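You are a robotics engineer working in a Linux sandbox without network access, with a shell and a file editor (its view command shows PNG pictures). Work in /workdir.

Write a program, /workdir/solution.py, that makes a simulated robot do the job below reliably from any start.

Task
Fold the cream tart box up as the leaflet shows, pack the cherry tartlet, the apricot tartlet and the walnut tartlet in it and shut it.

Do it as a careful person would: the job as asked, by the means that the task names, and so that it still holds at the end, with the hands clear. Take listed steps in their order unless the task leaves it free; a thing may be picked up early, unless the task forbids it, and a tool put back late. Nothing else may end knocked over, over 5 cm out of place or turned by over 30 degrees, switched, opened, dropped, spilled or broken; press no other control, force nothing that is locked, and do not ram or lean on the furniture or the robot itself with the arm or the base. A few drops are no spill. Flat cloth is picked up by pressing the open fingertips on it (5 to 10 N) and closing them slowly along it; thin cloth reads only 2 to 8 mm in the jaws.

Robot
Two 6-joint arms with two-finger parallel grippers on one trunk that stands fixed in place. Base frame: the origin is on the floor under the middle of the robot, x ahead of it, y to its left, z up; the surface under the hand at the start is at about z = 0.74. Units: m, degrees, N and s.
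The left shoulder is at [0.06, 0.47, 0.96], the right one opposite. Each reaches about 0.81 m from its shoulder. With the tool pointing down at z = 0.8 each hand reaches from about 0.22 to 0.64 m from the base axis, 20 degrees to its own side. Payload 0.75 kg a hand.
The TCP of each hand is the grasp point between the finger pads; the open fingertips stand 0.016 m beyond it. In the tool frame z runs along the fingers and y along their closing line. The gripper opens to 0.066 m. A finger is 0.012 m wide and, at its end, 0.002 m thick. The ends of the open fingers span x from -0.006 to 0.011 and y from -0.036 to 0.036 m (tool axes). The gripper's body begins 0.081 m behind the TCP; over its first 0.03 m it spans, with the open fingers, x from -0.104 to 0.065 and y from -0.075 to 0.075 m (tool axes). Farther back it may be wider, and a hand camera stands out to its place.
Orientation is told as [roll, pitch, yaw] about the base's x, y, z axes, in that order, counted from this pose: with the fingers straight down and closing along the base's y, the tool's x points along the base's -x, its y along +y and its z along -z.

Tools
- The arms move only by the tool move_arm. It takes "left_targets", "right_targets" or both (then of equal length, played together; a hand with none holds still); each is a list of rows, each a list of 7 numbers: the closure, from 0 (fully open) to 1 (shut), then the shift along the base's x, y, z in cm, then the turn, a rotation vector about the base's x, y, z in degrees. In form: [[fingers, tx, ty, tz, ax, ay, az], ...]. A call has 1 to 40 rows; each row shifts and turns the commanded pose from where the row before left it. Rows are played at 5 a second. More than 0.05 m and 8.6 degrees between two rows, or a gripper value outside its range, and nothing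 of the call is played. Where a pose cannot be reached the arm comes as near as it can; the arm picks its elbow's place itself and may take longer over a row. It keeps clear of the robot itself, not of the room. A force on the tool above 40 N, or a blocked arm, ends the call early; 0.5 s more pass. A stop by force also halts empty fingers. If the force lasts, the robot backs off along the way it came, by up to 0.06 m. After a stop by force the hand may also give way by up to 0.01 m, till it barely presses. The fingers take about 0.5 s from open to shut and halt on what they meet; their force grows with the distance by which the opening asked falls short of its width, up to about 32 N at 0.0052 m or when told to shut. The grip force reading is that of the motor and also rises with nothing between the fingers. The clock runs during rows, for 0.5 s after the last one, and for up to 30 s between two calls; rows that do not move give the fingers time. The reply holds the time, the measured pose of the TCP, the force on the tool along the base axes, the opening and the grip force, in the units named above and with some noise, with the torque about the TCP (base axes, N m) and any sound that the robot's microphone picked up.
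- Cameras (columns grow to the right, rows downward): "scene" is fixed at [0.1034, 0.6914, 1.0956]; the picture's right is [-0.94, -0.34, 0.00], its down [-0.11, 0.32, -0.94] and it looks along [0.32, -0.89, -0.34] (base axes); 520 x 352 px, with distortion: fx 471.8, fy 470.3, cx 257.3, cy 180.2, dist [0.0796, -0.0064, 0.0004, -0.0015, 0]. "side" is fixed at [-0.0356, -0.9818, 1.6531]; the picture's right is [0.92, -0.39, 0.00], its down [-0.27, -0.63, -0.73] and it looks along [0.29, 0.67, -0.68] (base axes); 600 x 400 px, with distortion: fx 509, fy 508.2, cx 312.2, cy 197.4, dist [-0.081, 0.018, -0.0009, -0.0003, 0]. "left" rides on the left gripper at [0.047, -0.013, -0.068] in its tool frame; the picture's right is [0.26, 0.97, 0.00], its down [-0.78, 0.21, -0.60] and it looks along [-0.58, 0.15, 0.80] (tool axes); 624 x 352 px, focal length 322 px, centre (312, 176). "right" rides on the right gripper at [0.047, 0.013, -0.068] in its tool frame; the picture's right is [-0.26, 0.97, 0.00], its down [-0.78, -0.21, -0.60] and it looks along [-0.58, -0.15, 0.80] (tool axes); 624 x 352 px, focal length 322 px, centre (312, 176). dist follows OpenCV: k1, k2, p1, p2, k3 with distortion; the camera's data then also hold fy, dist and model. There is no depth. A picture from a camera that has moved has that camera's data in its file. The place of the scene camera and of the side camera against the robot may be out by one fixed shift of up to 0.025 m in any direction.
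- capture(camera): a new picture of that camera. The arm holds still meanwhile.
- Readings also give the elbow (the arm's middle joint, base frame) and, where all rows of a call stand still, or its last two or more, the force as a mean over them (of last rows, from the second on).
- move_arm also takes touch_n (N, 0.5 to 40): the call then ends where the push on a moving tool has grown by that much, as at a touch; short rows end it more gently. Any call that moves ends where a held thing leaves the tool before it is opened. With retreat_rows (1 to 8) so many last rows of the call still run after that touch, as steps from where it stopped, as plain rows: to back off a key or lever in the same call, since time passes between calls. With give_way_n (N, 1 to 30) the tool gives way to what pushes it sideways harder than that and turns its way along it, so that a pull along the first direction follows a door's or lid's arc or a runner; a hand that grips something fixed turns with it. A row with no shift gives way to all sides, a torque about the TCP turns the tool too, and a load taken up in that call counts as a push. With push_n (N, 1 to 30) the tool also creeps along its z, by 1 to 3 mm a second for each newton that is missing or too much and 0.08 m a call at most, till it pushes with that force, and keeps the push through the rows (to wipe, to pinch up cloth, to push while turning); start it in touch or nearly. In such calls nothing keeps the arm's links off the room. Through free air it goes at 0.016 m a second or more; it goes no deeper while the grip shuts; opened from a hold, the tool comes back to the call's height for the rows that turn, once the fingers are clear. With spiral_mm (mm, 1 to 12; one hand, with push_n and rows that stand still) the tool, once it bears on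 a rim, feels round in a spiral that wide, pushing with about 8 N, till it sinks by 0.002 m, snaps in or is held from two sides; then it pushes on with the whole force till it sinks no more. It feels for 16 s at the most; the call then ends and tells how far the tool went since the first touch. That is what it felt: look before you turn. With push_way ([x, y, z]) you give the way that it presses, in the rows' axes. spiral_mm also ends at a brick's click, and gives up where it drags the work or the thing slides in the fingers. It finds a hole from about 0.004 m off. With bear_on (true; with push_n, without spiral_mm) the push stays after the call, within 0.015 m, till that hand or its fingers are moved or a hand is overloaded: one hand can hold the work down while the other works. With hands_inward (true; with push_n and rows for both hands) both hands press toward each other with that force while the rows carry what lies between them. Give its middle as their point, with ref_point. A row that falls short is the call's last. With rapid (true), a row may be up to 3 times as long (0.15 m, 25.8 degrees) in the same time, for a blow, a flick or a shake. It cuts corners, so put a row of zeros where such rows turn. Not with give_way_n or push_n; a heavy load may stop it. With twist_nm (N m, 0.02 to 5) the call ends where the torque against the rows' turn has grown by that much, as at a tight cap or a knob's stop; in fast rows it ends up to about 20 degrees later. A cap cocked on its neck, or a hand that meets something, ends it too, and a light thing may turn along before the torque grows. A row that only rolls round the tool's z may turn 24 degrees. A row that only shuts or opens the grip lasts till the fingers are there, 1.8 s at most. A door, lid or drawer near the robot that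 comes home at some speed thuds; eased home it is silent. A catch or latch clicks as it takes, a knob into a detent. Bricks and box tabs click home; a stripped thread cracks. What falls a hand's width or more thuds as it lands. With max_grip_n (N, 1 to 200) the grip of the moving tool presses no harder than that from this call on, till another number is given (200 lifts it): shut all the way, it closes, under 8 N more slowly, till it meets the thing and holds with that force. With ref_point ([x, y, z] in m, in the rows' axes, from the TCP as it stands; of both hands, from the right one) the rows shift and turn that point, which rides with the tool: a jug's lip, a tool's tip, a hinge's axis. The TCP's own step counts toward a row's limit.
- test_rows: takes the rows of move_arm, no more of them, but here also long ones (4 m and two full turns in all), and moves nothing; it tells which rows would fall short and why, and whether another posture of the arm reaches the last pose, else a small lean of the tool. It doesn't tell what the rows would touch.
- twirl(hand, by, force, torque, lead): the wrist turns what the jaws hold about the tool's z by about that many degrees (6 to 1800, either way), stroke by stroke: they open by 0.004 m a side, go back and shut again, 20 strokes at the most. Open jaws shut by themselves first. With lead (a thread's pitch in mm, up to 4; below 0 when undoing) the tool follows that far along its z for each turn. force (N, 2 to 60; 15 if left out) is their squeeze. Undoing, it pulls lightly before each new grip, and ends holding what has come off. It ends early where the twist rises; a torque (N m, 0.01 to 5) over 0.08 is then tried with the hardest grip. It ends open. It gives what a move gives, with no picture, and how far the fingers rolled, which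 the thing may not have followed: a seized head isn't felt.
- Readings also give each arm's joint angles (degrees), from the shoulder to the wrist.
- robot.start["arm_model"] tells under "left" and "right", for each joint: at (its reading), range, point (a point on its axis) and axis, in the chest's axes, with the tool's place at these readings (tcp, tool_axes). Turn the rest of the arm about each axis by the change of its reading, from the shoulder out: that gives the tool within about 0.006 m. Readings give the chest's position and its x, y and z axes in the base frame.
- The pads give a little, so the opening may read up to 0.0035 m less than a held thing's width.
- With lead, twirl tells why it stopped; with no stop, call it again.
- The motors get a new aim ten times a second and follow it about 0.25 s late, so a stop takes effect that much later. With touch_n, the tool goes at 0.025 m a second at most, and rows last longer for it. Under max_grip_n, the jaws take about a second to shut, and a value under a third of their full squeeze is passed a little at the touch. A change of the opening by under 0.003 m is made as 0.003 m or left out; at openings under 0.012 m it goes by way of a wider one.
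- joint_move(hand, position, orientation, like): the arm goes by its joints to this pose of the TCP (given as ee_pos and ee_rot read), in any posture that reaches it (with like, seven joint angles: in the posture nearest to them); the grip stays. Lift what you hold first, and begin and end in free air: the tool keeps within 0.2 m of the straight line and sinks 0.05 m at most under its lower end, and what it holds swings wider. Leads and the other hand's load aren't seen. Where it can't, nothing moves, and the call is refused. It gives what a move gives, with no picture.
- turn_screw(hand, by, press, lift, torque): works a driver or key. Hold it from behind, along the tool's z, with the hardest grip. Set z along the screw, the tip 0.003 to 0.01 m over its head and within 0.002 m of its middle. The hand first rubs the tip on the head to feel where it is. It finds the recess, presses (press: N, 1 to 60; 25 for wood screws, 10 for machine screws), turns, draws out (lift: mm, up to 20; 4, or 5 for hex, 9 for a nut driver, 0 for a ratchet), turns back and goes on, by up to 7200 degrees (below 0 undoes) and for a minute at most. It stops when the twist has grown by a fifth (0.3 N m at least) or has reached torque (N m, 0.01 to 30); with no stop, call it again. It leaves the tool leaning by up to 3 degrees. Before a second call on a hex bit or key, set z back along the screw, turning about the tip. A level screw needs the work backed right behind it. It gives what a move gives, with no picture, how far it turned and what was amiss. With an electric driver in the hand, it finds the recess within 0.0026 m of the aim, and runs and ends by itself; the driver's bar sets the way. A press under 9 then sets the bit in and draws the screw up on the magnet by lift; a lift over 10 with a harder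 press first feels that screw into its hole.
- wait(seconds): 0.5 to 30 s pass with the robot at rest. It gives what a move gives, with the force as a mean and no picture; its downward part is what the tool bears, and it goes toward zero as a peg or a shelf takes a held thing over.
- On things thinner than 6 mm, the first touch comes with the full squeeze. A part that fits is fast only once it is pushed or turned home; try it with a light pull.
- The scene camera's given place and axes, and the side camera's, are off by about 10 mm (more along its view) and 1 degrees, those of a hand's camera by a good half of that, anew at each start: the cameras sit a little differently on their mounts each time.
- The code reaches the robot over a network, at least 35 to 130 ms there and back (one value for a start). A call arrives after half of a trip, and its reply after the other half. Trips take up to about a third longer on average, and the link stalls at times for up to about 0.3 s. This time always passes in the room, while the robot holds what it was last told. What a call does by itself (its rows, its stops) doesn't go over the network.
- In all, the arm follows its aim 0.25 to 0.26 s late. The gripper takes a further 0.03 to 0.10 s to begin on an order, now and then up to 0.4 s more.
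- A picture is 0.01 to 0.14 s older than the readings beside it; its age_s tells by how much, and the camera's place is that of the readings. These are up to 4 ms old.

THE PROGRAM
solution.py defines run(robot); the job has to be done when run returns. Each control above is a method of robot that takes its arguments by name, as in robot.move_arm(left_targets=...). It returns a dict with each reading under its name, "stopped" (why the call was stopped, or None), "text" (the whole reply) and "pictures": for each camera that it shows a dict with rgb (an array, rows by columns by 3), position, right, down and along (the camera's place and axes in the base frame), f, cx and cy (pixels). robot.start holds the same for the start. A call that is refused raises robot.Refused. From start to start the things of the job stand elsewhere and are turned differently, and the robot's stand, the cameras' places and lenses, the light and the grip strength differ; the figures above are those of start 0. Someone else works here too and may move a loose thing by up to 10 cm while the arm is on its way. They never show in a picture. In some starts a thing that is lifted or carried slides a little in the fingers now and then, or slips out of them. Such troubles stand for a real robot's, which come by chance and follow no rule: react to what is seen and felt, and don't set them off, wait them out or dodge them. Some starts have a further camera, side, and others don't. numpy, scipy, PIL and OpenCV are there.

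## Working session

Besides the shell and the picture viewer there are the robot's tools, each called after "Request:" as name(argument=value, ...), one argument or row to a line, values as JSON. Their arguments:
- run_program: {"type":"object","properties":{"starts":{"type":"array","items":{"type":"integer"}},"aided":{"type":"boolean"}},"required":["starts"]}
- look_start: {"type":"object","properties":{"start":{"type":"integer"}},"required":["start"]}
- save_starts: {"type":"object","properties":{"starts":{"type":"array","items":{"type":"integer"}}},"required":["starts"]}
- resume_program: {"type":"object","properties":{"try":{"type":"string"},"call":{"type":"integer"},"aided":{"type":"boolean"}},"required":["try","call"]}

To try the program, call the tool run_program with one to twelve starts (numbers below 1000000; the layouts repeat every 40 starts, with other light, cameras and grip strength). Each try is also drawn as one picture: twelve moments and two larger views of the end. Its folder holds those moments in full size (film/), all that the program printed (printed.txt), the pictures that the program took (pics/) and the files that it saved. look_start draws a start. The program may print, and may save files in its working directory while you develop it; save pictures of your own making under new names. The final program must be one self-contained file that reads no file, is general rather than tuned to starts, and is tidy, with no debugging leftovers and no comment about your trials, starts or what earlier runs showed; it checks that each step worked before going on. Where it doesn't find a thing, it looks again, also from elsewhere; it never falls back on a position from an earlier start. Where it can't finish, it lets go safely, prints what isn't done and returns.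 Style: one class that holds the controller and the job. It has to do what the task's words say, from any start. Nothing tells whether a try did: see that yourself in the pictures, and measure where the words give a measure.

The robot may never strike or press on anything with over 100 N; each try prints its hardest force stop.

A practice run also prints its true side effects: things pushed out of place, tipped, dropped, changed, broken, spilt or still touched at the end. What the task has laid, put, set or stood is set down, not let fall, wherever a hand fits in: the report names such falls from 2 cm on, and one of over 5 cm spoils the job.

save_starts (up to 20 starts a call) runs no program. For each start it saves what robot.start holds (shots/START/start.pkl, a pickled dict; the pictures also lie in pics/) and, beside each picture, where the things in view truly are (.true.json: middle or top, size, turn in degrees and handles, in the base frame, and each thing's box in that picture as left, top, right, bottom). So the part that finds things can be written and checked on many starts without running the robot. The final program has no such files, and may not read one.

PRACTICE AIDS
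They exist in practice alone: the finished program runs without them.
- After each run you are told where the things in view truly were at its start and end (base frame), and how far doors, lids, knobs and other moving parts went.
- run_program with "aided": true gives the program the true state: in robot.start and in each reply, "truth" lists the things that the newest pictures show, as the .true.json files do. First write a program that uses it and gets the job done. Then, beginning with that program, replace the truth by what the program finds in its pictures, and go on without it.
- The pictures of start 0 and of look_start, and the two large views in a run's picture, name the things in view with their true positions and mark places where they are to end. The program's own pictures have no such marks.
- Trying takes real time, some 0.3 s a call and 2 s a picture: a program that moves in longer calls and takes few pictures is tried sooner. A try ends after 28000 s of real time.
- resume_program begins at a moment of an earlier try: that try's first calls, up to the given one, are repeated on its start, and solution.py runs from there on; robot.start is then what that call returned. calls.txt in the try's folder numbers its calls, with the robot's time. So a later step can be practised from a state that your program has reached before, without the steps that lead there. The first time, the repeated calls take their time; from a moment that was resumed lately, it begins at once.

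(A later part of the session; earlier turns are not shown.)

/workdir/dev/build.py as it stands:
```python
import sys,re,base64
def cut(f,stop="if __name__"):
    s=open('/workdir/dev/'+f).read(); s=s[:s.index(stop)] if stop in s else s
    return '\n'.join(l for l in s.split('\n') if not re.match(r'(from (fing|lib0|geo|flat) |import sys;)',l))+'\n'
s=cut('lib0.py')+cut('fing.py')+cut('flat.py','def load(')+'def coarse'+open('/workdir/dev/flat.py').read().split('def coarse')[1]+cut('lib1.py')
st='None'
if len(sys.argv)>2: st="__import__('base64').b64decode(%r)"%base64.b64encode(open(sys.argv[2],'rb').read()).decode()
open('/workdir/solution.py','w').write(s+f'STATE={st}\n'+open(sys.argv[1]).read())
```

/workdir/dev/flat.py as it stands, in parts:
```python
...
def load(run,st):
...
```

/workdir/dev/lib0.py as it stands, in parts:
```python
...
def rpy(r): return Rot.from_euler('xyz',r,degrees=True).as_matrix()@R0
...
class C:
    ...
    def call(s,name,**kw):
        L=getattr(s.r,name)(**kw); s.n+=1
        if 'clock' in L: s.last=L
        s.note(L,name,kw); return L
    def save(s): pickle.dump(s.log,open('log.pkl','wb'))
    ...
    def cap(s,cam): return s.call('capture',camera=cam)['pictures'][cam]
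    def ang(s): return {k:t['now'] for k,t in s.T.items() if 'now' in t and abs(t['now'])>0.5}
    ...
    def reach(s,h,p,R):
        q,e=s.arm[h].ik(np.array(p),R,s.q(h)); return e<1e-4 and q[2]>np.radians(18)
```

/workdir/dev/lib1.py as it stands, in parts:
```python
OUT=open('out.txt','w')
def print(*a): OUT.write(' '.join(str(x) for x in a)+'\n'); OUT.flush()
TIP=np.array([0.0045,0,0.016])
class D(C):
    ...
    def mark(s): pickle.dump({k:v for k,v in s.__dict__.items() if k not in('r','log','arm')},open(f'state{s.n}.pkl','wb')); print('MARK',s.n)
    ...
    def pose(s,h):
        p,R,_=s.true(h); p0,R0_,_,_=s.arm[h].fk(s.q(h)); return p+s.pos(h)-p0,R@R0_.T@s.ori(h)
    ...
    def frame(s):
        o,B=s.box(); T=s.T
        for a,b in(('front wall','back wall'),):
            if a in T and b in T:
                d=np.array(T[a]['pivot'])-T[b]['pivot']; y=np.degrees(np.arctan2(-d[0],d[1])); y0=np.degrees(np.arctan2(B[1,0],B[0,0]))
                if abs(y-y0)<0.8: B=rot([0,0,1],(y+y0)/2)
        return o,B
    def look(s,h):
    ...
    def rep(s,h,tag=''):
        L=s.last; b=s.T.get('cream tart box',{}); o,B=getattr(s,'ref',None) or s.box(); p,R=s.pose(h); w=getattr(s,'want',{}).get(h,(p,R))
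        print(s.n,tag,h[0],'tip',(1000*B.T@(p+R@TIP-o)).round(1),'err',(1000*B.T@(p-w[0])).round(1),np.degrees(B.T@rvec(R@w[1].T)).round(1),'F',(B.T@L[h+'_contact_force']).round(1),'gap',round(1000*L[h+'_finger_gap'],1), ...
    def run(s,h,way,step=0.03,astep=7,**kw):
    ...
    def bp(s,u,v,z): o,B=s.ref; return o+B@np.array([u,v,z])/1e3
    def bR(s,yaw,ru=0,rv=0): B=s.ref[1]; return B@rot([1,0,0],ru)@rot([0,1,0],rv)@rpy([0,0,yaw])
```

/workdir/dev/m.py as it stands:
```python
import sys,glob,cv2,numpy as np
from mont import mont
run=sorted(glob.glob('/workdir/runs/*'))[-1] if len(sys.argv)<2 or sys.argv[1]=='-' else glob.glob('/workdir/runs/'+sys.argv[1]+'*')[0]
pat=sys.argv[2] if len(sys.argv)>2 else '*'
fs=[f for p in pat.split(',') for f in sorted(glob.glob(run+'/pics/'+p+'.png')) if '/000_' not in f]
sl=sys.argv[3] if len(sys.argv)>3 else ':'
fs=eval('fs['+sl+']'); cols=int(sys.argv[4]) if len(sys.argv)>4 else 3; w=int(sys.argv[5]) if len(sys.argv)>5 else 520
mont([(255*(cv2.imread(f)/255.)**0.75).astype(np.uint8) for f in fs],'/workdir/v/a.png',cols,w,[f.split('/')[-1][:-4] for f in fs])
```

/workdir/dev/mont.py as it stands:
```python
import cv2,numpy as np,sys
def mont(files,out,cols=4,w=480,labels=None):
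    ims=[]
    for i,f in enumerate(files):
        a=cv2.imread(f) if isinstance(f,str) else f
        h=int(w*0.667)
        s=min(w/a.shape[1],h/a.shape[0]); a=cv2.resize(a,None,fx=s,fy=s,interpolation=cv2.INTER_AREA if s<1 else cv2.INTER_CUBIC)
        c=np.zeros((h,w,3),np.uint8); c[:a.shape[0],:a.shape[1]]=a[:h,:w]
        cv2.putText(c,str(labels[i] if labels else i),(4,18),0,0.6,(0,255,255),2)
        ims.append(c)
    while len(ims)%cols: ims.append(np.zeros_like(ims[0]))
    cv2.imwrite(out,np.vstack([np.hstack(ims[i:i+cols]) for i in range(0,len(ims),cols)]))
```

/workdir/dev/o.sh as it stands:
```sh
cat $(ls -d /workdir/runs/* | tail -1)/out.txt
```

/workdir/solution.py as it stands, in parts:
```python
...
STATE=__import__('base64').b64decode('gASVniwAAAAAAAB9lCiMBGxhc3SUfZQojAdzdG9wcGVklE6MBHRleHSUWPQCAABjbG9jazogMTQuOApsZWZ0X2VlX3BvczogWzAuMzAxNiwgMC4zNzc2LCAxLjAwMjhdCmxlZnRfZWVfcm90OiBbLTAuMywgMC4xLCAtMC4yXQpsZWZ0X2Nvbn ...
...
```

Request:
resume_program(
  try="006_start8",
  call=13,
  aided=true,
)

```text
start 8: the program ran to its end; ended at 44 s after 18 calls; force stops 0; side effects: tart box right side is still touched; picture: runs/010_start8/film.png
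truly, at the start (base frame, m): cream tart box middle [0.391, -0.061, 0.741], turned 169.0 degrees; cherry tartlet middle [0.416, 0.274, 0.754], turned -110.0 degrees; cream tart box inside top [0.391, -0.063, 0.743], turned 169.0 degrees; apricot tartlet middle [0.492, 0.242, 0.754], turned -70.0 degrees; walnut tartlet middle [0.567, 0.21, 0.754], turned -30.0 degrees; cream tart box right side middle [0.271, -0.039, 0.741], turned to 0.0 degrees (shut 90.0, open 0.0); cream tart box back wall middle [0.37, -0.176, 0.741], turned to -0.0 degrees (shut 90.0, open 0.0); black baking tray middle [0.492, 0.242, 0.746], turned -110.0 degrees; cream tart box right back ear middle [0.25, -0.153, 0.741], turned to 0.0 degrees (shut 90.0, open 0.0); cream tart box inner wall middle [0.423, 0.109, 0.741], turned to 0.0 degrees (shut 90.0, open 0.0); cream tart box front wall middle [0.413, 0.054, 0.741], turned to -0.0 degrees (shut 90.0, open 0.0); cream tart box right front ear middle [0.292, 0.077, 0.741], turned to -0.0 degrees (shut 90.0, open 0.0); cream tart box left side middle [0.512, -0.083, 0.741], turned to 0.0 degrees (shut 90.0, open 0.0); cream tart box wall top middle [0.418, 0.082, 0.741], turned to -0.0 degrees (shut 90.0, open 0.0); cream tart box left back ear middle [0.491, -0.198, 0.741], turned to 0.0 degrees (shut 90.0, open 0.0); cream tart box lid middle [0.35, -0.285, 0.741], turned to 0.0 degrees (shut 90.0, open 0.0)
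truly, at the end (base frame, m): cream tart box middle [0.39, -0.056, 0.741], turned 170.0 degrees; cherry tartlet middle [0.416, 0.274, 0.754], turned -110.0 degrees; cream tart box inside top [0.389, -0.058, 0.743], turned 170.0 degrees; apricot tartlet middle [0.492, 0.242, 0.754], turned -70.0 degrees; walnut tartlet middle [0.567, 0.21, 0.754], turned -30.0 degrees; cream tart box right side middle [0.269, -0.035, 0.741], turned to -0.0 degrees (shut 90.0, open 0.0); cream tart box right back ear middle [0.249, -0.149, 0.742], turned to 0.2 degrees (shut 90.0, open 0.0); cream tart box right front ear middle [0.289, 0.081, 0.742], turned to 0.0 degrees (shut 90.0, open 0.0); cream tart box back wall middle [0.37, -0.171, 0.742], turned to 0.0 degrees (shut 90.0, open 0.0); cream tart box front wall middle [0.41, 0.059, 0.742], turned to 0.0 degrees (shut 90.0, open 0.0); cream tart box wall top middle [0.414, 0.087, 0.742], turned to -0.0 degrees (shut 90.0, open 0.0); cream tart box inner wall middle [0.419, 0.115, 0.742], turned to -0.0 degrees (shut 90.0, open 0.0); cream tart box right lid wing middle [0.239, -0.265, 0.742], turned to 0.0 degrees (shut 90.0, open 0.0); cream tart box left side middle [0.51, -0.077, 0.742], turned to 0.0 degrees (shut 90.0, open 0.0); cream tart box lid middle [0.351, -0.281, 0.742], turned to -0.0 degrees (shut 90.0, open 0.0); cream tart box left back ear middle [0.49, -0.191, 0.742], turned to 0.0 degrees (shut 90.0, open 0.0)
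truly, parts that move: cream tart box right side turns from 90 (shut) to 0 (open) degrees: 0 at the start, 0 to 0 on the way, -0 at the end; cream tart box back wall turns from 90 (shut) to 0 (open) degrees: -0 at the start, -0 to -0 on the way, 0 at the end; cream tart box right back ear turns from 90 (shut) to 0 (open) degrees: 0 at the start, 0 to 0.2 on the way, 0.2 at the end; cream tart box inner wall turns from 90 (shut) to 0 (open) degrees: 0 at the start, 0 to 0 on the way, -0 at the end; cream tart box front wall turns from 90 (shut) to 0 (open) degrees: -0 at the start, -0 to -0 on the way, 0 at the end; cream tart box right front ear turns from 90 (shut) to 0 (open) degrees: -0 at the start, -0 to -0 on the way, 0 at the end; cream tart box left side turns from 90 (shut) to 0 (open) degrees: 0 at the start, 0 to 0 on the way, 0 at the end; cream tart box wall top turns from 90 (shut) to 0 (open) degrees: -0 at the start, -0 to -0 on the way, -0 at the end
```

```bash
cd /workdir; sh dev/o.sh; python3 dev/m.py - '*' ':' 3 520
```

```text
14  r tip [-128.7  -14.9   18.1] err [ -3.8  -4.6 -10.2] [-1.1  0.1  0.6] F [ 1.   6.3 -3. ] gap 58.0 0.2   | box [0. 0. 1.] 169.0 0 {}
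15  r tip [-127.4  -10.6   10.4] err [-2.5 -0.6  0.1] [ 0.1 -0.2  0.5] F [ 0.8 -0.1  1.6] gap 58.0 0.1   | box [0. 0. 1.] 169.0 0 {}
16 press r tip [-127.1  -10.9    2.1] err [-2.3 -0.9  5.9] [-0.  -0.3  0.5] F [-0.9 -7.5 17.3] gap 58.0 0.1   | box [0. 0. 1.] 169.0 0 {}
17 close r tip [-127.9   -9.7    2. ] err [-5.1  0.2  5.4] [ 0.1 -0.4  0.7] F [-2.5 -7.9 13. ] gap 40.9 6.6   | box [-2.  2.  1.] 170.0 0 {}
18 lean25 r tip [-124.1   -8.9   11.4] err [-3.4  1.   4.4] [ 0.6 -0.2 -0.2] F [-2.1 -5.2  9.1] gap 35.0 0.0   | box [-2.  2.  1.] 170.0 0 {}
19 lean50 r tip [-118.5   -8.    18.5] err [-4.   1.8  3.1] [ 0.1 -0.  -0.9] F [-2.2 -4.9  8.3] gap 34.8 0.0   | box [-2.  2.  1.] 170.0 0 {}
21 open r tip [-124.7   -7.    27.9] err [-7.5  2.9  4.8] [ 0.1  1.3 -0.1] F [ 2.4  4.5 11.5] gap 60.2 0.0   | box [-2.  3.  1.] 170.0 0 {}
22 back r tip [-134.7   -6.9    3.4] err [-8.7  3.1  4.4] [0.1 0.4 0.8] F [-3.   1.1 12.2] gap 61.4 0.0   | box [1. 4. 1.] 170.0 0 {}
MARK 22
23 close0.05 r tip [-130.2   -6.8    3.2] err [-10.3   3.    5.2] [ 0.7 -0.1  0.8] F [-3.1 -0.8 13.3] gap 50.9 0.2   | box [0. 4. 1.] 170.0 0 {}
24 close0.042 r tip [-125.9   -6.8    3.5] err [-10.    2.9   5.5] [ 0.9 -0.   1.1] F [-3.3 -3.  10.7] gap 40.9 0.0   | box [-1.  5.  1.] 170.0 0 {}
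25 close0.036 r tip [-124.9   -6.9    3.4] err [-11.9   2.8   5.4] [0.8 0.1 0.9] F [-4.1 -5.8 10.2] gap 37.4 0.0   | box [-1.  5.  1.] 170.0 0 {}
26 close0.03 r tip [-121.7   -6.9    3.4] err [-11.8   2.9   5.4] [ 0.6 -0.1  0.9] F [-4.8 -6.2 11. ] gap 30.6 0.0   | box [-2.  5.  1.] 170.0 0 {}
29 close0.022 r tip [-117.9   -7.1    3.4] err [-12.    2.7   5.5] [0.6 0.1 1.1] F [-4.1 -5.3 11.3] gap 21.9 0.1   | box [-2.  5.  1.] 170.0 0 {}
30 close0.014 r tip [-114.1   -6.8    3.3] err [-12.1   3.1   5.4] [0.5 0.1 0.9] F [-5.6 -5.5 11.1] gap 13.3 0.1   | box [-2.  5.  1.] 170.0 0 {}
31 close0.005 r tip [-110.8   -6.7    3.7] err [-13.3   3.1   5.8] [0.8 0.2 1.1] F [-4.3 -2.9 12. ] gap 6.1 0.0   | box [-2.  5.  1.] 170.0 0 {}
MARK 31
```

```bash
cd /workdir; python3 - <<'E'
s=open('dev/lib1.py').read()
s+='''    def ftip(s,h,sg):
        """fingertip (box frame, mm); sg=+1: the finger on the tool's +y"""
        p,R=s.pose(h); o,B=s.ref; return 1e3*B.T@(p+R@(TIP+[0,sg*s.last[h+'_finger_gap']/2,0])-o)
'''
s=s.replace("""'| box',(1e3*B.T@(np.array(b['centre'])-o)).round(0),b.get('yaw'),b.get('tilt'),s.ang())""","""'|',(1e3*B.T@(np.array(b['centre'])-o)).round(0),b.get('yaw'),b.get('tilt') or '',' '.join(''.join(w[0] for w in k.split())+'=%.0f'%v for k,v in s.ang().items()))""")
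s=s.replace("def print(*a): OUT.write(' '.join(str(x) for x in a)+'\\n'); OUT.flush()","def print(*a): OUT.write(' '.join('['+' '.join('%g'%v for v in x.ravel())+']' if isinstance(x,np.ndarray) else str(x) for x in a)+'\\n'); OUT.flush()")
open('dev/lib1.py','w').write(s)
E
cat > dev/e4.py <<'E'
def run(robot):
    c=D(robot,STATE); h='right'
    def P(lean,gap,z,ui,cmd=None):
        R=c.bR(90,0,lean); return (c.bp(ui,-10,z)+R@[0,gap/2,0],R,gap if cmd is None else cmd)
    c.run(h,[P(-3,0.066,30,-88)],hold=2); c.run(h,[P(-3,0.066,12,-88)],hold=2)
    c.run(h,[P(-3,0.066,-2,-88)],hold=2,tag='press'); print(c.ftip(h,-1).round(1),c.ftip(h,1).round(1))
    c.run(h,[P(-3,0.048,-2,-99,cmd=0.035)+(3,)],hold=3,tag='close',max_grip_n=11); print(c.ftip(h,-1).round(1),c.ftip(h,1).round(1))
    for lean in(25,50):
        c.run(h,[P(lean,0.048,-3,-99,cmd=0.035)+(6,)],hold=0,tag=f'lean{lean}')
    c.cap('side')
    c.run(h,[P(50,0.062,1,-97)+(4,)],hold=2,tag='open')
    c.run(h,[P(50,0.066,8,-92)+(2,),P(0,0.066,14,-92)+(8,),P(0,0.066,-2,-92)+(2,)],hold=2,tag='back'); c.mark()
    for gp in(0.05,0.042,0.036,0.030):
        c.run(h,[P(0,gp,-2,-93)+(2,)],hold=2,tag=f'close{gp}')
    c.cap(h);c.cap('side')
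    for gp in(0.022,0.014,0.005):
        c.run(h,[P(0,gp,-2,-94)+(2,)],hold=2,tag=f'close{gp}')
    c.mark()
    c.save()
E
python3 dev/build.py dev/e4.py runs/006_start8/state13.pkl
```

```text
(no output)
```

Request:
resume_program(
  try="006_start8",
  call=13,
  aided=true,
)

```text
start 8: the program ran to its end; ended at 49 s after 18 calls; force stops 0; side effects: tart box right side is still touched; picture: runs/011_start8/film.png
truly, at the start (base frame, m): cream tart box middle [0.391, -0.061, 0.741], turned 169.0 degrees; cherry tartlet middle [0.416, 0.274, 0.754], turned -110.0 degrees; cream tart box inside top [0.391, -0.063, 0.743], turned 169.0 degrees; apricot tartlet middle [0.492, 0.242, 0.754], turned -70.0 degrees; walnut tartlet middle [0.567, 0.21, 0.754], turned -30.0 degrees; cream tart box right side middle [0.271, -0.039, 0.741], turned to 0.0 degrees (shut 90.0, open 0.0); cream tart box back wall middle [0.37, -0.176, 0.741], turned to -0.0 degrees (shut 90.0, open 0.0); black baking tray middle [0.492, 0.242, 0.746], turned -110.0 degrees; cream tart box right back ear middle [0.25, -0.153, 0.741], turned to 0.0 degrees (shut 90.0, open 0.0); cream tart box inner wall middle [0.423, 0.109, 0.741], turned to 0.0 degrees (shut 90.0, open 0.0); cream tart box front wall middle [0.413, 0.054, 0.741], turned to -0.0 degrees (shut 90.0, open 0.0); cream tart box right front ear middle [0.292, 0.077, 0.741], turned to -0.0 degrees (shut 90.0, open 0.0); cream tart box left side middle [0.512, -0.083, 0.741], turned to 0.0 degrees (shut 90.0, open 0.0); cream tart box wall top middle [0.418, 0.082, 0.741], turned to -0.0 degrees (shut 90.0, open 0.0); cream tart box left back ear middle [0.491, -0.198, 0.741], turned to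 0.0 degrees (shut 90.0, open 0.0); cream tart box lid middle [0.35, -0.285, 0.741], turned to 0.0 degrees (shut 90.0, open 0.0)
truly, at the end (base frame, m): cream tart box middle [0.4, -0.055, 0.741], turned 171.0 degrees; cherry tartlet middle [0.416, 0.274, 0.754], turned -110.0 degrees; cream tart box inside top [0.4, -0.057, 0.743], turned 171.0 degrees; apricot tartlet middle [0.492, 0.242, 0.754], turned -70.0 degrees; walnut tartlet middle [0.567, 0.21, 0.754], turned -30.0 degrees; cream tart box right side middle [0.28, -0.036, 0.748], turned to 15.3 degrees (shut 90.0, open 0.0); cream tart box right back ear middle [0.261, -0.15, 0.748], turned to 0.0 degrees (shut 90.0, open 0.0); cream tart box right front ear middle [0.299, 0.08, 0.748], turned to 0.0 degrees (shut 90.0, open 0.0); cream tart box back wall middle [0.381, -0.17, 0.742], turned to 0.0 degrees (shut 90.0, open 0.0); cream tart box front wall middle [0.419, 0.06, 0.742], turned to 0.0 degrees (shut 90.0, open 0.0); cream tart box wall top middle [0.424, 0.088, 0.742], turned to 0.0 degrees (shut 90.0, open 0.0); cream tart box inner wall middle [0.428, 0.116, 0.742], turned to 0.0 degrees (shut 90.0, open 0.0); cream tart box right lid wing middle [0.252, -0.266, 0.742], turned to 0.0 degrees (shut 90.0, open 0.0); cream tart box left side middle [0.521, -0.075, 0.742], turned to -0.0 degrees (shut 90.0, open 0.0); cream tart box lid middle [0.363, -0.28, 0.742], turned to -0.0 degrees (shut 90.0, open 0.0); cream tart box left back ear middle [0.502, -0.19, 0.742], turned to 0.0 degrees (shut 90.0, open 0.0)
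truly, parts that move: cream tart box right side turns from 90 (shut) to 0 (open) degrees: 0 at the start, 0 to 27.1 on the way, 15.3 at the end; cream tart box back wall turns from 90 (shut) to 0 (open) degrees: -0 at the start, -0 to -0 on the way, 0 at the end; cream tart box right back ear turns from 90 (shut) to 0 (open) degrees: 0 at the start, 0 to 0 on the way, 0 at the end; cream tart box inner wall turns from 90 (shut) to 0 (open) degrees: 0 at the start, 0 to 0 on the way, 0 at the end; cream tart box front wall turns from 90 (shut) to 0 (open) degrees: -0 at the start, -0 to -0 on the way, 0 at the end; cream tart box right front ear turns from 90 (shut) to 0 (open) degrees: -0 at the start, -0 to -0 on the way, 0 at the end; cream tart box left side turns from 90 (shut) to 0 (open) degrees: 0 at the start, 0 to 0 on the way, -0 at the end; cream tart box wall top turns from 90 (shut) to 0 (open) degrees: -0 at the start, -0 to -0 on the way, 0 at the end
```

```bash
cd /workdir; sh dev/o.sh; python3 dev/m.py - '*' ':' 3 520
```

```text
14  r tip [-123.4 -14.2 15.9] err [-2.3 -3.9 -12.5] [-1.2 0.6 0.7] F [1.3 6.5 -3] gap 65.9 0.2   | [0 0 1] 169.0  
15  r tip [-121.9 -10.1 11.1] err [-0.9 -0.1 0.8] [0.2 0.2 0.5] F [1.3 1.2 1.6] gap 65.9 0.1   | [0 0 1] 169.0  
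16 press r tip [-121.7 -10.3 1.9] err [-0.8 -0.4 5.7] [0.2 0.1 0.5] F [0.7 -0.1 13] gap 65.9 0.0   | [0 0 1] 169.0  
[-88.8 -10 3.6] [-154.6 -10.5 0.2]
17 close r tip [-124 -8.7 1.9] err [-1.2 1.2 5.1] [0.3 -0.4 0.7] F [0.4 -0.8 12.6] gap 50.7 9.5   | [-3 1 1] 170.0  
[-98.7 -8.3 3.4] [-149.3 -9 0.3]
18 lean25 r tip [-122.9 -7.9 14.2] err [-2.3 1.8 7.2] [1 -0.7 0.1] F [-1.5 -4.1 11.2] gap 47.3 9.2   | [-3 1 1] 170.0  rs=27
19 lean50 r tip [-116.2 -8.1 18.6] err [-1.8 1.7 3.2] [0.3 -0 -0.7] F [-3.8 -3.9 8] gap 35.9 0.0   | [-6 1 1] 170.0  rs=14
21 open r tip [-122 -7.3 28.1] err [-4.9 2.6 3.1] [0.4 1.1 -0.2] F [2.5 5.2 9.1] gap 60.2 0.1   | [-5 1 1] 170.0  rs=14
22 back r tip [-127 -9.7 3.2] err [-2.1 0.3 5.2] [0 -0.1 0.1] F [-1.2 -4 12.2] gap 65.5 0.2   | [3 2 1] 170.0  rs=14
MARK 22
23 close0.05 r tip [-121.3 -9 3.4] err [-3.4 0.8 5.4] [0.5 -0.3 0.3] F [-1.7 -6.3 9.7] gap 50.0 0.3   | [1 2 1] 170.0  rs=14
24 close0.042 r tip [-120.9 -9 3.2] err [-7 0.9 5.2] [0.4 -0.3 0.4] F [-2.1 -5.3 10.4] gap 47.3 9.3   | [1 2 1] 170.0  rs=14
25 close0.036 r tip [-120.8 -9 3.2] err [-9.9 0.9 5.2] [0.2 -0.2 0.5] F [-4 -8.2 12.6] gap 47.1 8.9   | [1 2 1] 170.0  rs=14
26 close0.03 r tip [-120.7 -8.7 3.5] err [-12.7 1.3 5.5] [0.1 -0.1 0.7] F [-4.7 -8.3 13.3] gap 47.1 8.4   | [0 3 1] 170.0  rs=14
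29 close0.022 r tip [-120.2 -8.2 3.4] err [-15.2 1.8 5.4] [0.1 0 0.9] F [-5.8 -9 12.4] gap 47.1 8.9   | [1 3 1] 170.0  rs=14
30 close0.014 r tip [-117.8 -7.3 4] err [-16.8 2.6 6] [0.2 0.2 1.3] F [-5.7 -4.6 11.6] gap 46.0 9.4   | [4 5 1] 170.0  rs=15
31 close0.005 r tip [-114.2 -5.5 4.1] err [-17.8 4.4 6.2] [0.4 0.1 1.6] F [-5.6 -3.8 16.9] gap 44.5 9.2   | [8 8 1] 171.0  rs=15
MARK 31
```

```bash
cd /workdir; python3 - <<'E'
import pickle,json,numpy as np
np.set_printoptions(suppress=True,precision=3,linewidth=200)
d=pickle.load(open('shots/8/start.pkl','rb'))
m=d['arm_model']['left']; print(m['range'],m['at'],m['point'],m['axis'],m['tcp'])
P=json.load(open('dev/poses.json'))
for k,v in P.items():
    c=np.array(v['c']);a=np.radians(v['yaw']);B=np.array([[np.cos(a),-np.sin(a)],[np.sin(a),np.cos(a)]])
    T=(np.array(v['tarts'])[:,:2]-c)@B
    print(k,c,round(v['yaw']),'L%.2f R%.2f'%(np.hypot(*(c-[.06,.47])),np.hypot(*(c-[.06,-.47]))),'tarts uv',(T[[0,2]]*1e3).round().astype(int).tolist(),'dL',np.hypot(*(np.array(v['tarts'])[:,:2]-[.06,.47]).T).max().round(2))
E
cat > dev/e5.py <<'E'
def run(robot):
    c=D(robot,STATE); h='left'
    c.run('right',[(c.bp(-60,-20,100),c.bR(90),0.066),(c.bp(-60,-250,200),c.bR(90),0.066)],hold=1)
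    c.run(h,[(c.bp(0,130,220),c.bR(-90,-10,0),0.066)],hold=2); c.look(h)
    c.run(h,[(c.bp(-60,100,170),c.bR(0,-25,0),0.066)],hold=2); c.look(h)
    c.run(h,[(c.bp(0,120,90),c.bR(-90,-30,0),0.066)],hold=2); c.look(h); c.mark()
    c.run(h,[(c.bp(30,60,30),c.bR(0,-35,0),0.0)],hold=2);c.run(h,[(c.bp(30,60,15),c.bR(0,-35,0),0.0)],hold=2)
    c.run(h,[(c.bp(30,60,-5),c.bR(0,-35,0),0.0)],hold=2); c.cap('side'); c.cap('scene');c.mark()
    c.save()
E
python3 dev/build.py dev/e5.py runs/006_start8/state13.pkl
```

```text
[[-175.0, 175.0], [-104.0, 70.0], [0.0, 0.0], [2.0, 178.0], [-175.0, 175.0], [-105.0, 126.0], [-175.0, 175.0]] [35.26, 4.88, 0.01, 96.64, 0.04, 79.73, 35.06] [[0.06, 0.47, -0.0481], [0.06, 0.47, 0.0], [0.06, 0.47, 0.0], [0.1293, 0.421, 0.2938], [0.2893, 0.3079, 0.2539], [0.3693, 0.2513, 0.2339], [0.3674, 0.2526, 0.1292]] [[0.0, 0.0, -1.0], [0.5773, 0.8165, 0.0], [0.0, 0.0, 0.0], [0.5773, 0.8165, 0.0], [-0.8001, 0.5656, 0.1998], [0.5772, 0.8166, -0.0007], [0.0183, -0.0121, 0.9998]] [0.3658, 0.2537, 0.0342]
0 [ 0.328 -0.128] -26 L0.66 R0.43 tarts uv [[9, 315], [-155, 330]] dL 0.52
1 [ 0.404 -0.075] -3 L0.64 R0.52 tarts uv [[12, 290], [56, 448]] dL 0.45
2 [ 0.457 -0.129] -28 L0.72 R0.52 tarts uv [[-171, 192], [-266, 326]] dL 0.49
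3 [ 0.431 -0.095] 15 L0.68 R0.53 tarts uv [[128, 267], [291, 248]] dL 0.64
4 [ 0.335 -0.226] 2 L0.75 R0.37 tarts uv [[80, 280], [172, 416]] dL 0.54
5 [ 0.371 -0.01 ] 2 L0.57 R0.56 tarts uv [[-60, 416], [12, 269]] dL 0.38
6 [ 0.347 -0.028] -2 L0.57 R0.53 tarts uv [[57, 409], [-78, 316]] dL 0.37
7 [ 0.366 -0.06 ] 8 L0.61 R0.51 tarts uv [[248, 344], [85, 324]] dL 0.53
8 [ 0.391 -0.061] -11 L0.63 R0.53 tarts uv [[-37, 334], [123, 299]] dL 0.57
9 [ 0.328 -0.179] 6 L0.70 R0.40 tarts uv [[199, 423], [115, 282]] dL 0.5
10 [ 0.294 -0.063] 14 L0.58 R0.47 tarts uv [[166, 434], [145, 272]] dL 0.39
11 [ 0.36  -0.056] 19 L0.61 R0.51 tarts uv [[-29, 321], [95, 427]] dL 0.29
12 [ 0.355 -0.055] -4 L0.60 R0.51 tarts uv [[-88, 347], [71, 305]] dL 0.45
13 [ 0.334 -0.039] -7 L0.58 R0.51 tarts uv [[39, 262], [-32, 411]] dL 0.43
14 [ 0.452 -0.236] 2 L0.81 R0.46 tarts uv [[36, 417], [-35, 269]] dL 0.56
15 [ 0.47  -0.164] -13 L0.76 R0.51 tarts uv [[-183, 252], [-20, 271]] dL 0.58
16 [ 0.354 -0.139] 4 L0.68 R0.44 tarts uv [[58, 276], [-39, 407]] dL 0.47
17 [ 0.416 -0.072] -14 L0.65 R0.53 tarts uv [[145, 299], [-5, 365]] dL 0.64
18 [ 0.344 -0.158] -6 L0.69 R0.42 tarts uv [[72, 423], [36, 262]] dL 0.51
19 [ 0.338 -0.055] -17 L0.59 R0.50 tarts uv [[39, 396], [-92, 296]] dL 0.46
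20 [ 0.331 -0.157] -12 L0.68 R0.41 tarts uv [[-110, 315], [48, 271]] dL 0.53
21 [ 0.355 -0.15 ] 7 L0.69 R0.44 tarts uv [[217, 236], [66, 300]] dL 0.6
22 [ 0.463 -0.11 ] -2 L0.71 R0.54 tarts uv [[-126, 427], [-39, 287]] dL 0.47
23 [ 0.34  -0.067] -11 L0.61 R0.49 tarts uv [[-47, 435], [30, 290]] dL 0.45
24 [ 0.346 -0.061] 14 L0.60 R0.50 tarts uv [[119, 331], [-39, 289]] dL 0.37
25 [ 0.317 -0.168] -1 L0.69 R0.40 tarts uv [[162, 282], [30, 380]] dL 0.56
26 [ 0.327 -0.161] -3 L0.69 R0.41 tarts uv [[14, 394], [-105, 281]] dL 0.39
27 [ 0.469 -0.057] 0 L0.67 R0.58 tarts uv [[115, 350], [-41, 300]] dL 0.55
28 [ 0.358 -0.039] -16 L0.59 R0.52 tarts uv [[21, 295], [-135, 245]] dL 0.46
29 [ 0.366 -0.125] -6 L0.67 R0.46 tarts uv [[-101, 261], [61, 289]] dL 0.51
30 [ 0.39 -0.19] 0 L0.74 R0.43 tarts uv [[22, 268], [84, 420]] dL 0.53
31 [ 0.357 -0.037] 16 L0.59 R0.53 tarts uv [[-11, 273], [74, 414]] dL 0.32
32 [ 0.417 -0.155] -11 L0.72 R0.48 tarts uv [[43, 435], [61, 273]] dL 0.6
33 [ 0.332 -0.11 ] 11 L0.64 R0.45 tarts uv [[159, 216], [45, 334]] dL 0.52
34 [ 0.293 -0.166] -1 L0.68 R0.38 tarts uv [[138, 412], [11, 307]] dL 0.44
35 [ 0.395 -0.072] 10 L0.64 R0.52 tarts uv [[175, 398], [117, 245]] dL 0.5
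36 [ 0.399 -0.137] -10 L0.70 R0.48 tarts uv [[82, 305], [-71, 365]] dL 0.57
37 [ 0.343 -0.172] -10 L0.70 R0.41 tarts uv [[-39, 469], [-12, 307]] dL 0.47
38 [ 0.34 -0.15] -5 L0.68 R0.43 tarts uv [[-136, 300], [25, 326]] dL 0.45
39 [ 0.352 -0.115] -14 L0.65 R0.46 tarts uv [[6, 290], [167, 321]] dL 0.62
```

Request:
resume_program(
  try="006_start8",
  call=13,
  aided=true,
)

```text
start 8: the program ran to its end; ended at 36 s after 12 calls; force stops 0; side effects: tart box is still touched; picture: runs/012_start8/film.png
truly, at the start (base frame, m): cream tart box middle [0.391, -0.061, 0.741], turned 169.0 degrees; cherry tartlet middle [0.416, 0.274, 0.754], turned -110.0 degrees; cream tart box inside top [0.391, -0.063, 0.743], turned 169.0 degrees; apricot tartlet middle [0.492, 0.242, 0.754], turned -70.0 degrees; walnut tartlet middle [0.567, 0.21, 0.754], turned -30.0 degrees; cream tart box right side middle [0.271, -0.039, 0.741], turned to 0.0 degrees (shut 90.0, open 0.0); cream tart box back wall middle [0.37, -0.176, 0.741], turned to -0.0 degrees (shut 90.0, open 0.0); black baking tray middle [0.492, 0.242, 0.746], turned -110.0 degrees; cream tart box right back ear middle [0.25, -0.153, 0.741], turned to 0.0 degrees (shut 90.0, open 0.0); cream tart box inner wall middle [0.423, 0.109, 0.741], turned to 0.0 degrees (shut 90.0, open 0.0); cream tart box front wall middle [0.413, 0.054, 0.741], turned to -0.0 degrees (shut 90.0, open 0.0); cream tart box right front ear middle [0.292, 0.077, 0.741], turned to -0.0 degrees (shut 90.0, open 0.0); cream tart box left side middle [0.512, -0.083, 0.741], turned to 0.0 degrees (shut 90.0, open 0.0); cream tart box wall top middle [0.418, 0.082, 0.741], turned to -0.0 degrees (shut 90.0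, open 0.0); cream tart box left back ear middle [0.491, -0.198, 0.741], turned to 0.0 degrees (shut 90.0, open 0.0); cream tart box lid middle [0.35, -0.285, 0.741], turned to 0.0 degrees (shut 90.0, open 0.0)
truly, at the end (base frame, m): cream tart box middle [0.393, -0.065, 0.741], turned 170.0 degrees; cherry tartlet middle [0.416, 0.274, 0.754], turned -110.0 degrees; cream tart box inside top [0.393, -0.066, 0.743], turned 170.0 degrees; apricot tartlet middle [0.492, 0.242, 0.754], turned -70.0 degrees; walnut tartlet middle [0.567, 0.21, 0.754], turned -30.0 degrees; cream tart box front wall middle [0.414, 0.05, 0.742], turned to 0.0 degrees (shut 90.0, open 0.0); cream tart box wall top middle [0.419, 0.078, 0.742], turned to -0.0 degrees (shut 90.0, open 0.0); cream tart box left front ear middle [0.535, 0.029, 0.742], turned to 0.1 degrees (shut 90.0, open 0.0); cream tart box inner wall middle [0.424, 0.106, 0.742], turned to -0.0 degrees (shut 90.0, open 0.0); cream tart box left side middle [0.514, -0.086, 0.742], turned to 0.0 degrees (shut 90.0, open 0.0); cream tart box right front ear middle [0.293, 0.072, 0.742], turned to 0.0 degrees (shut 90.0, open 0.0); cream tart box right side middle [0.272, -0.043, 0.742], turned to 0.0 degrees (shut 90.0, open 0.0); cream tart box back wall middle [0.373, -0.18, 0.741], turned to 0.0 degrees (shut 90.0, open 0.0); cream tart box left back ear middle [0.493, -0.201, 0.742], turned to 0.0 degrees (shut 90.0, open 0.0); cream tart box right lid wing middle [0.242, -0.273, 0.742], turned to 0.0 degrees (shut 90.0, open 0.0); cream tart box lid middle [0.353, -0.289, 0.742], turned to -0.0 degrees (shut 90.0, open 0.0)
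truly, parts that move: cream tart box right side turns from 90 (shut) to 0 (open) degrees: 0 at the start, 0 to 0 on the way, 0 at the end; cream tart box back wall turns from 90 (shut) to 0 (open) degrees: -0 at the start, -0 to -0 on the way, 0 at the end; cream tart box right back ear turns from 90 (shut) to 0 (open) degrees: 0 at the start, 0 to 0 on the way, 0 at the end; cream tart box inner wall turns from 90 (shut) to 0 (open) degrees: 0 at the start, 0 to 0 on the way, -0 at the end; cream tart box front wall turns from 90 (shut) to 0 (open) degrees: -0 at the start, -0 to -0 on the way, 0 at the end; cream tart box right front ear turns from 90 (shut) to 0 (open) degrees: -0 at the start, -0 to -0 on the way, 0 at the end; cream tart box left side turns from 90 (shut) to 0 (open) degrees: 0 at the start, 0 to 0 on the way, 0 at the end; cream tart box wall top turns from 90 (shut) to 0 (open) degrees: -0 at the start, -0 to -0 on the way, -0 at the end
```

```bash
cd /workdir; sh dev/o.sh; python3 dev/m.py - '*' ':' 3 520
```

```text
14  r tip [-62.1 -246.5 199.6] err [-2.1 3.4 -0.4] [0.3 0.4 0.3] F [2.1 3.5 -0.2] gap 65.9 0.0   | [0 0 1] 169.0  
15  l tip [-0.6 131.8 216.4] err [-0.1 1.8 -3.6] [-0 1.8 0.3] F [-4.9 3.1 -0.8] gap 65.9 0.1   | [0 0 1] 169.0  
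look left 0.12 271 [-0.5 1.1 5.5 -2.4 3.4 2.7] [0.9 0.8 0.8 0.2 0.2 0.2] [-0.6 1 5.5 -2.4 3.4 2.7]
17  l tip [-59.2 102.6 158.7] err [0.9 2.4 -11.2] [0.7 0.5 0.2] F [5.6 -4.2 -1.1] gap 65.9 0.0   | [0 0 1] 169.0  
look left 0.17 151 [0.6 1.4 -3.9 -0.4 -0.5 -0.1] [0.9 0.8 0.8 0.2 0.2 0.2] [0.8 1.2 -2 -0.2 -0.2 -0]
19  l tip [-6.2 120.6 87.9] err [-5.6 0.7 -2.1] [-0.2 1.9 -0.6] F [-5 3.3 0.8] gap 65.9 0.0   | [0 0 1] 169.0  
look left 0.17 238 [-2.2 -0.3 0.8 0.1 0.4 -0] [0.8 0.8 0.8 0.2 0.2 0.2] [-1.1 -0.2 0.4 0.1 0.2 -0]
MARK 20
21  l tip [26.3 64.8 25.4] err [-3.7 4.7 -4.6] [0.3 0.1 0.1] F [-6.3 4 0.9] gap 0.0 26.0   | [0 0 1] 169.0  
22  l tip [27 65 10.3] err [-3.1 5 -4.6] [0.3 0.3 0.7] F [-5.4 4.9 2.3] gap 0.0 25.7   | [0 0 1] 169.0  
23  l tip [30.4 61.4 2.9] err [0.2 1.6 7.9] [-0.6 -0.2 0.8] F [-7.4 5.9 11.5] gap 0.0 25.7   | [3 -4 1] 170.0  
MARK 25
```

View /workdir/v/a.png

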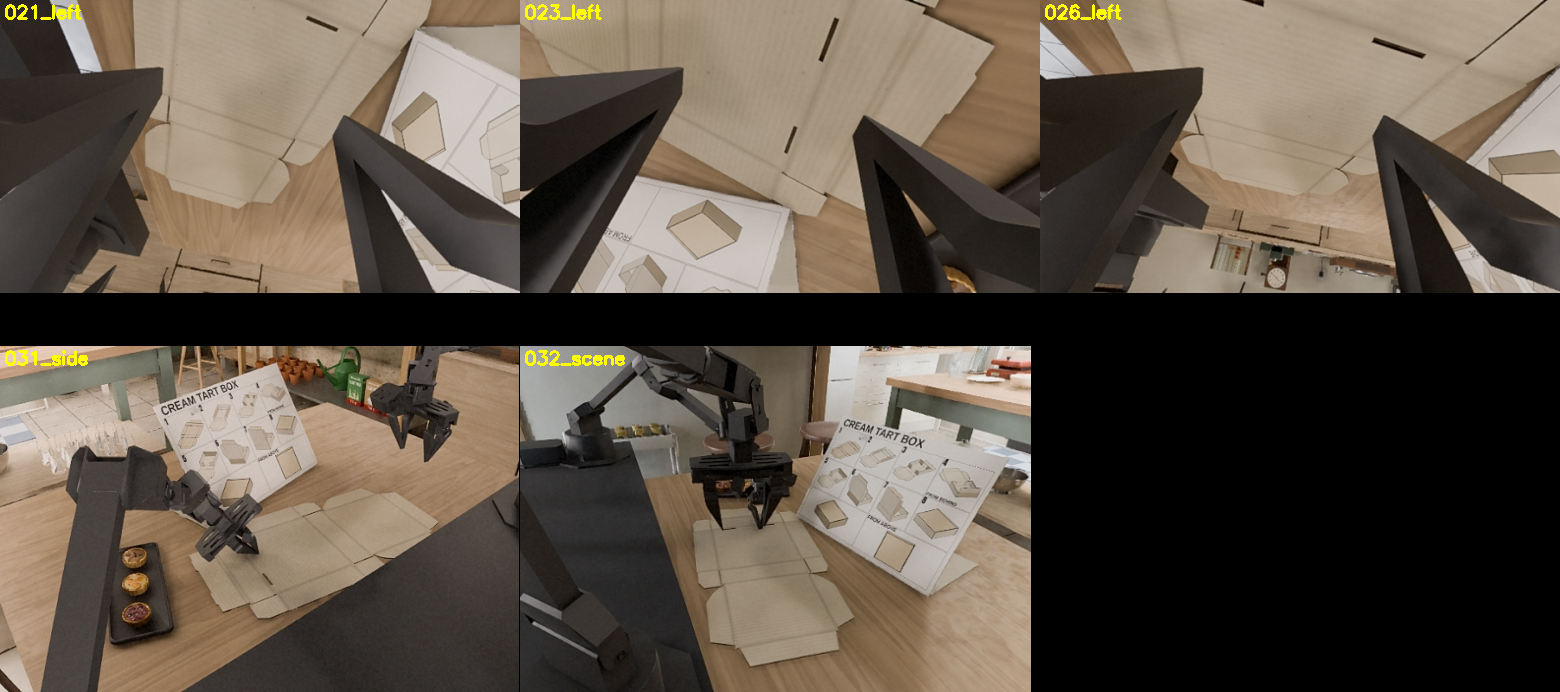

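```bash
cd /workdir; cat > dev/e6.py <<'E'
def run(robot):
    c=D(robot,STATE); h='right'; c.ref=c.frame()
    def P(u,z,lean=-5,v=-30,gap=0.066):
        R=c.bR(90,0,lean); return (c.bp(u,v,z)-R@[0,gap/2,0],R,gap)
    def go(*w,**k): c.run(h,list(w),**k); print('   outer',c.ftip(h,1).round(1))
    go(P(-158,80,v=-100),P(-158,35),hold=1); go(P(-158,12),hold=1); go(P(-158,-2),hold=1)
    go(P(-138,-1)+(3,),hold=1); c.mark()
    for u,z in((-137,12),(-136,20),(-134,28),(-131,36),(-126,44),(-116,44),(-106,44),(-96,44)): go(P(u,z)+(2,))
    c.cap(h);c.cap('side')
    go(P(-150,44)+(4,),hold=2)
    for u in(-85,-75,-65,-55):
        go(P(u,44)+(4,),hold=2); go(P(-130,44)+(3,),hold=2)
    c.call('wait',seconds=20); c.rep(h); c.cap('side'); c.mark()
    c.save()
E
python3 dev/build.py dev/e6.py runs/012_start8/state25.pkl
```

```text
(no output)
```

Request:
resume_program(
  try="012_start8",
  call=25,
  aided=true,
)

```text
start 8: the program ran to its end; ended at 85 s after 25 calls; force stops 0; side effects: tart box is still touched; picture: runs/013_start8/film.png
truly, at the start (base frame, m): cream tart box middle [0.391, -0.061, 0.741], turned 169.0 degrees; cherry tartlet middle [0.416, 0.274, 0.754], turned -110.0 degrees; cream tart box inside top [0.391, -0.063, 0.743], turned 169.0 degrees; apricot tartlet middle [0.492, 0.242, 0.754], turned -70.0 degrees; walnut tartlet middle [0.567, 0.21, 0.754], turned -30.0 degrees; cream tart box right side middle [0.271, -0.039, 0.741], turned to 0.0 degrees (shut 90.0, open 0.0); cream tart box back wall middle [0.37, -0.176, 0.741], turned to -0.0 degrees (shut 90.0, open 0.0); black baking tray middle [0.492, 0.242, 0.746], turned -110.0 degrees; cream tart box right back ear middle [0.25, -0.153,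 0.741], turned to 0.0 degrees (shut 90.0, open 0.0); cream tart box inner wall middle [0.423, 0.109, 0.741], turned to 0.0 degrees (shut 90.0, open 0.0); cream tart box front wall middle [0.413, 0.054, 0.741], turned to -0.0 degrees (shut 90.0, open 0.0); cream tart box right front ear middle [0.292, 0.077, 0.741], turned to -0.0 degrees (shut 90.0, open 0.0); cream tart box left side middle [0.512, -0.083, 0.741], turned to 0.0 degrees (shut 90.0, open 0.0); cream tart box wall top middle [0.418, 0.082, 0.741], turned to -0.0 degrees (shut 90.0, open 0.0); cream tart box left back ear middle [0.491, -0.198, 0.741], turned to 0.0 degrees (shut 90.0, open 0.0); cream tart box lid middle [0.35, -0.285, 0.741], turned to 0.0 degrees (shut 90.0, open 0.0)
truly, at the end (base frame, m): cream tart box middle [0.394, -0.065, 0.741], turned 170.0 degrees; cherry tartlet middle [0.416, 0.274, 0.754], turned -110.0 degrees; cream tart box inside top [0.393, -0.067, 0.743], turned 170.0 degrees; apricot tartlet middle [0.492, 0.242, 0.754], turned -70.0 degrees; walnut tartlet middle [0.567, 0.21, 0.754], turned -30.0 degrees; cream tart box front wall middle [0.414, 0.05, 0.742], turned to 0.0 degrees (shut 90.0, open 0.0); cream tart box right side middle [0.273, -0.044, 0.742], turned to 0.0 degrees (shut 90.0, open 0.0); cream tart box wall top middle [0.419, 0.077, 0.742], turned to -0.0 degrees (shut 90.0, open 0.0); cream tart box left front ear middle [0.535, 0.029, 0.742], turned to 0.1 degrees (shut 90.0, open 0.0); cream tart box inner wall middle [0.424, 0.105, 0.742], turned to -0.0 degrees (shut 90.0, open 0.0); cream tart box right back ear middle [0.253, -0.158, 0.742], turned to 0.0 degrees (shut 90.0, open 0.0); cream tart box left side middle [0.514, -0.087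, 0.742], turned to 0.0 degrees (shut 90.0, open 0.0); cream tart box back wall middle [0.373, -0.18, 0.741], turned to -0.0 degrees (shut 90.0, open 0.0); cream tart box right front ear middle [0.294, 0.072, 0.742], turned to 0.0 degrees (shut 90.0, open 0.0); cream tart box left back ear middle [0.494, -0.201, 0.742], turned to 0.0 degrees (shut 90.0, open 0.0); cream tart box right lid wing middle [0.242, -0.274, 0.742], turned to 0.0 degrees (shut 90.0, open 0.0)
truly, parts that move: cream tart box right side turns from 90 (shut) to 0 (open) degrees: 0 at the start, 0 to 0 on the way, 0 at the end; cream tart box back wall turns from 90 (shut) to 0 (open) degrees: -0 at the start, -0 to -0 on the way, -0 at the end; cream tart box right back ear turns from 90 (shut) to 0 (open) degrees: 0 at the start, 0 to 0 on the way, 0 at the end; cream tart box inner wall turns from 90 (shut) to 0 (open) degrees: 0 at the start, 0 to 0 on the way, -0 at the end; cream tart box front wall turns from 90 (shut) to 0 (open) degrees: -0 at the start, -0 to -0 on the way, 0 at the end; cream tart box right front ear turns from 90 (shut) to 0 (open) degrees: -0 at the start, -0 to -0 on the way, 0 at the end; cream tart box left side turns from 90 (shut) to 0 (open) degrees: 0 at the start, 0 to 0 on the way, 0 at the end; cream tart box wall top turns from 90 (shut) to 0 (open) degrees: -0 at the start, -0 to -0 on the way, -0 at the end
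```

```bash
cd /workdir; sh dev/o.sh; python3 dev/m.py - '*' ':' 3 520
```

```text
26  r tip [-125.7 -38.3 34.5] err [-0.5 -8.2 -3.4] [-0.4 0.4 0.4] F [-1.4 -6.2 0.9] gap 65.9 0.0   | [0 0 1] 170.0  
   outer [-158.5 -38.5 31.9]
27  r tip [-126.5 -37.8 12.1] err [-1.3 -7.6 -2.8] [-0.7 0.3 0.2] F [-0.7 -4.9 1.3] gap 65.9 0.0   | [0 0 1] 170.0  
   outer [-159.3 -37.9 9.4]
28  r tip [-126.5 -37.8 12.1] err [-1.3 -7.6 11.2] [-0.7 0.3 0.2] F [0.3 -5 1.5] gap 65.9 0.0   | [0 0 1] 170.0  
   outer [-159.3 -37.9 9.4]
29  r tip [-110.5 -34.6 12.4] err [-5.4 -4.5 10.5] [-0.4 0.3 0.4] F [-1.9 -5.4 1.7] gap 65.9 0.1   | [0 0 1] 170.0  
   outer [-143.4 -34.9 9.7]
MARK 29
30  r tip [-111.2 -39.1 15.3] err [-6.9 -8.6 0.3] [-1.7 0.7 0.4] F [-0.9 -1.1 -2.7] gap 65.9 0.1   | [0 0 1] 170.0  
   outer [-144.1 -39.4 12.9]
31  r tip [-110.2 -39.4 22.9] err [-7 -8.9 -0.1] [-1.8 0.7 0.5] F [-1.4 -0.6 -2.9] gap 65.9 0.1   | [0 0 1] 170.0  
   outer [-143.1 -39.8 20.5]
32  r tip [-107.5 -38.6 31.1] err [-6.2 -8.1 0.1] [-1.8 0.8 0.5] F [-0.8 -0 -3.2] gap 65.9 0.1   | [0 0 1] 170.0  
   outer [-140.3 -38.9 28.7]
33  r tip [-104.3 -38.3 39.4] err [-6 -7.9 0.4] [-1.6 0.8 0.5] F [-1 -0.4 -2.2] gap 65.9 0.1   | [0 0 1] 170.0  
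   outer [-137.1 -38.7 37]
34  r tip [-99.1 -38.6 46.4] err [-5.8 -8.2 -0.6] [-1.7 0.9 0.5] F [0 0 -3.6] gap 65.9 0.1   | [0 0 1] 170.0  
   outer [-132 -39 44]
35  r tip [-89.6 -38 49.4] err [-6.3 -7.6 2.4] [-1.4 0.7 0.6] F [-1 -1.5 -1.9] gap 65.9 0.0   | [0 0 1] 170.0  
   outer [-122.4 -38.4 46.9]
36  r tip [-79.6 -36.3 53.3] err [-6.4 -6.1 6.4] [-0.8 0.4 0.5] F [-3.6 -4 -0.3] gap 65.9 0.1   | [0 0 1] 170.0  
   outer [-112.4 -36.6 50.6]
37  r tip [-69 -33.4 57.1] err [-5.8 -3.3 10.2] [-0.3 0.2 0.5] F [-1.7 -5.9 1.1] gap 65.9 0.1   | [0 0 1] 170.0  
   outer [-101.8 -33.7 54.3]
40  r tip [-118.3 -34.9 51.8] err [-1.2 -4.6 4.8] [-1.2 0.3 0.4] F [1.5 6.2 -1.9] gap 65.9 0.1   | [0 0 1] 170.0  
   outer [-151.2 -35.2 49]
41  r tip [-56.8 -34.1 58.3] err [-4.7 -4.1 11.4] [-0.3 0.3 0.4] F [-2.7 -5.9 1.5] gap 65.9 0.1   | [0 0 1] 170.0  
   outer [-89.7 -34.4 55.6]
42  r tip [-98.1 -33.8 52.7] err [-0.9 -3.5 5.8] [-1 0.3 0.5] F [2.3 6.6 -2.5] gap 65.9 0.2   | [0 0 1] 170.0  
   outer [-130.9 -34.1 50.1]
43  r tip [-48.4 -34.2 56.3] err [-6.2 -4.2 9.4] [-0.3 0.4 0.5] F [-3.2 -5.4 2] gap 65.9 0.0   | [0 0 1] 170.0  
   outer [-81.2 -34.5 53.7]
44  r tip [-100.1 -34.6 50.1] err [-2.9 -4.3 3.2] [-1.1 0.4 0.5] F [3 6.5 -1.8] gap 65.9 0.1   | [0 0 1] 170.0  
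   outer [-132.9 -34.9 47.5]
45  r tip [-37.6 -34 56.5] err [-5.4 -3.9 9.6] [-0.2 0.4 0.5] F [-3 -5.8 1.2] gap 65.9 0.0   | [0 0 1] 170.0  
   outer [-70.4 -34.3 53.9]
46  r tip [-100.4 -33.9 50.8] err [-3.2 -3.6 3.8] [-1.1 0.3 0.5] F [3.1 6.8 -2.1] gap 65.9 0.0   | [0 0 1] 170.0  
   outer [-133.2 -34.3 48.1]
47  r tip [-26.7 -35.3 56.8] err [-4.5 -5.1 9.9] [-0.5 0.4 0.4] F [-3 -6.1 0.1] gap 65.9 0.0   | [0 0 1] 170.0  
   outer [-59.5 -35.5 54.2]
48  r tip [-99.2 -33.8 50.2] err [-2 -3.5 3.2] [-1.2 0.4 0.4] F [2.7 6.1 -2.9] gap 65.9 0.0   | [1 0 1] 170.0  
   outer [-132.1 -34.1 47.5]
49  r tip [-99.2 -33.9 50.2] err [-2 -3.6 3.2] [-1.2 0.4 0.4] F [2 6.6 -2.5] gap 65.9 0.0   | [1 0 1] 170.0  
MARK 50
```

```bash
cd /workdir; cat > dev/e7.py <<'E'
def run(robot):
    c=D(robot); c.ref=c.frame(); rng=np.random.default_rng(1)
    c.go('left',[0.25,0.38,1.05],rpy([0,0,0]),hold=2)
    for h,sg in(('right',-1),('left',1)):
        sh=np.array([.06,.47*sg,0]); k=0
        while k<44:
            if k%4==0:
                p=c.bp(rng.uniform(-50,10),rng.uniform(-200,100) if sg<0 else rng.uniform(-20,220),rng.uniform(90,200))
                R=c.bR(rng.uniform(-100,100),rng.uniform(-35,35),rng.uniform(-10,10))
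            else:
                s=rng.choice([0.005,0.012,0.025]); p=c.p[h]+s*rng.normal(size=3)*[0.6,1,1]; R=Rot.from_rotvec(rng.normal(size=3)*s*3).as_matrix()@c.R[h]
                if p[2]<0.81: continue
            if not c.reach(h,p,R): continue
            c.go(h,p,R,hold=int(k%2),step=0.03 if k%8<4 else 0.008); k+=1
        c.go(h,[0.25,0.38*sg,1.05],rpy([0,0,0]))
    c.save()
E
python3 dev/build.py dev/e7.py
```

```text
(no output)
```

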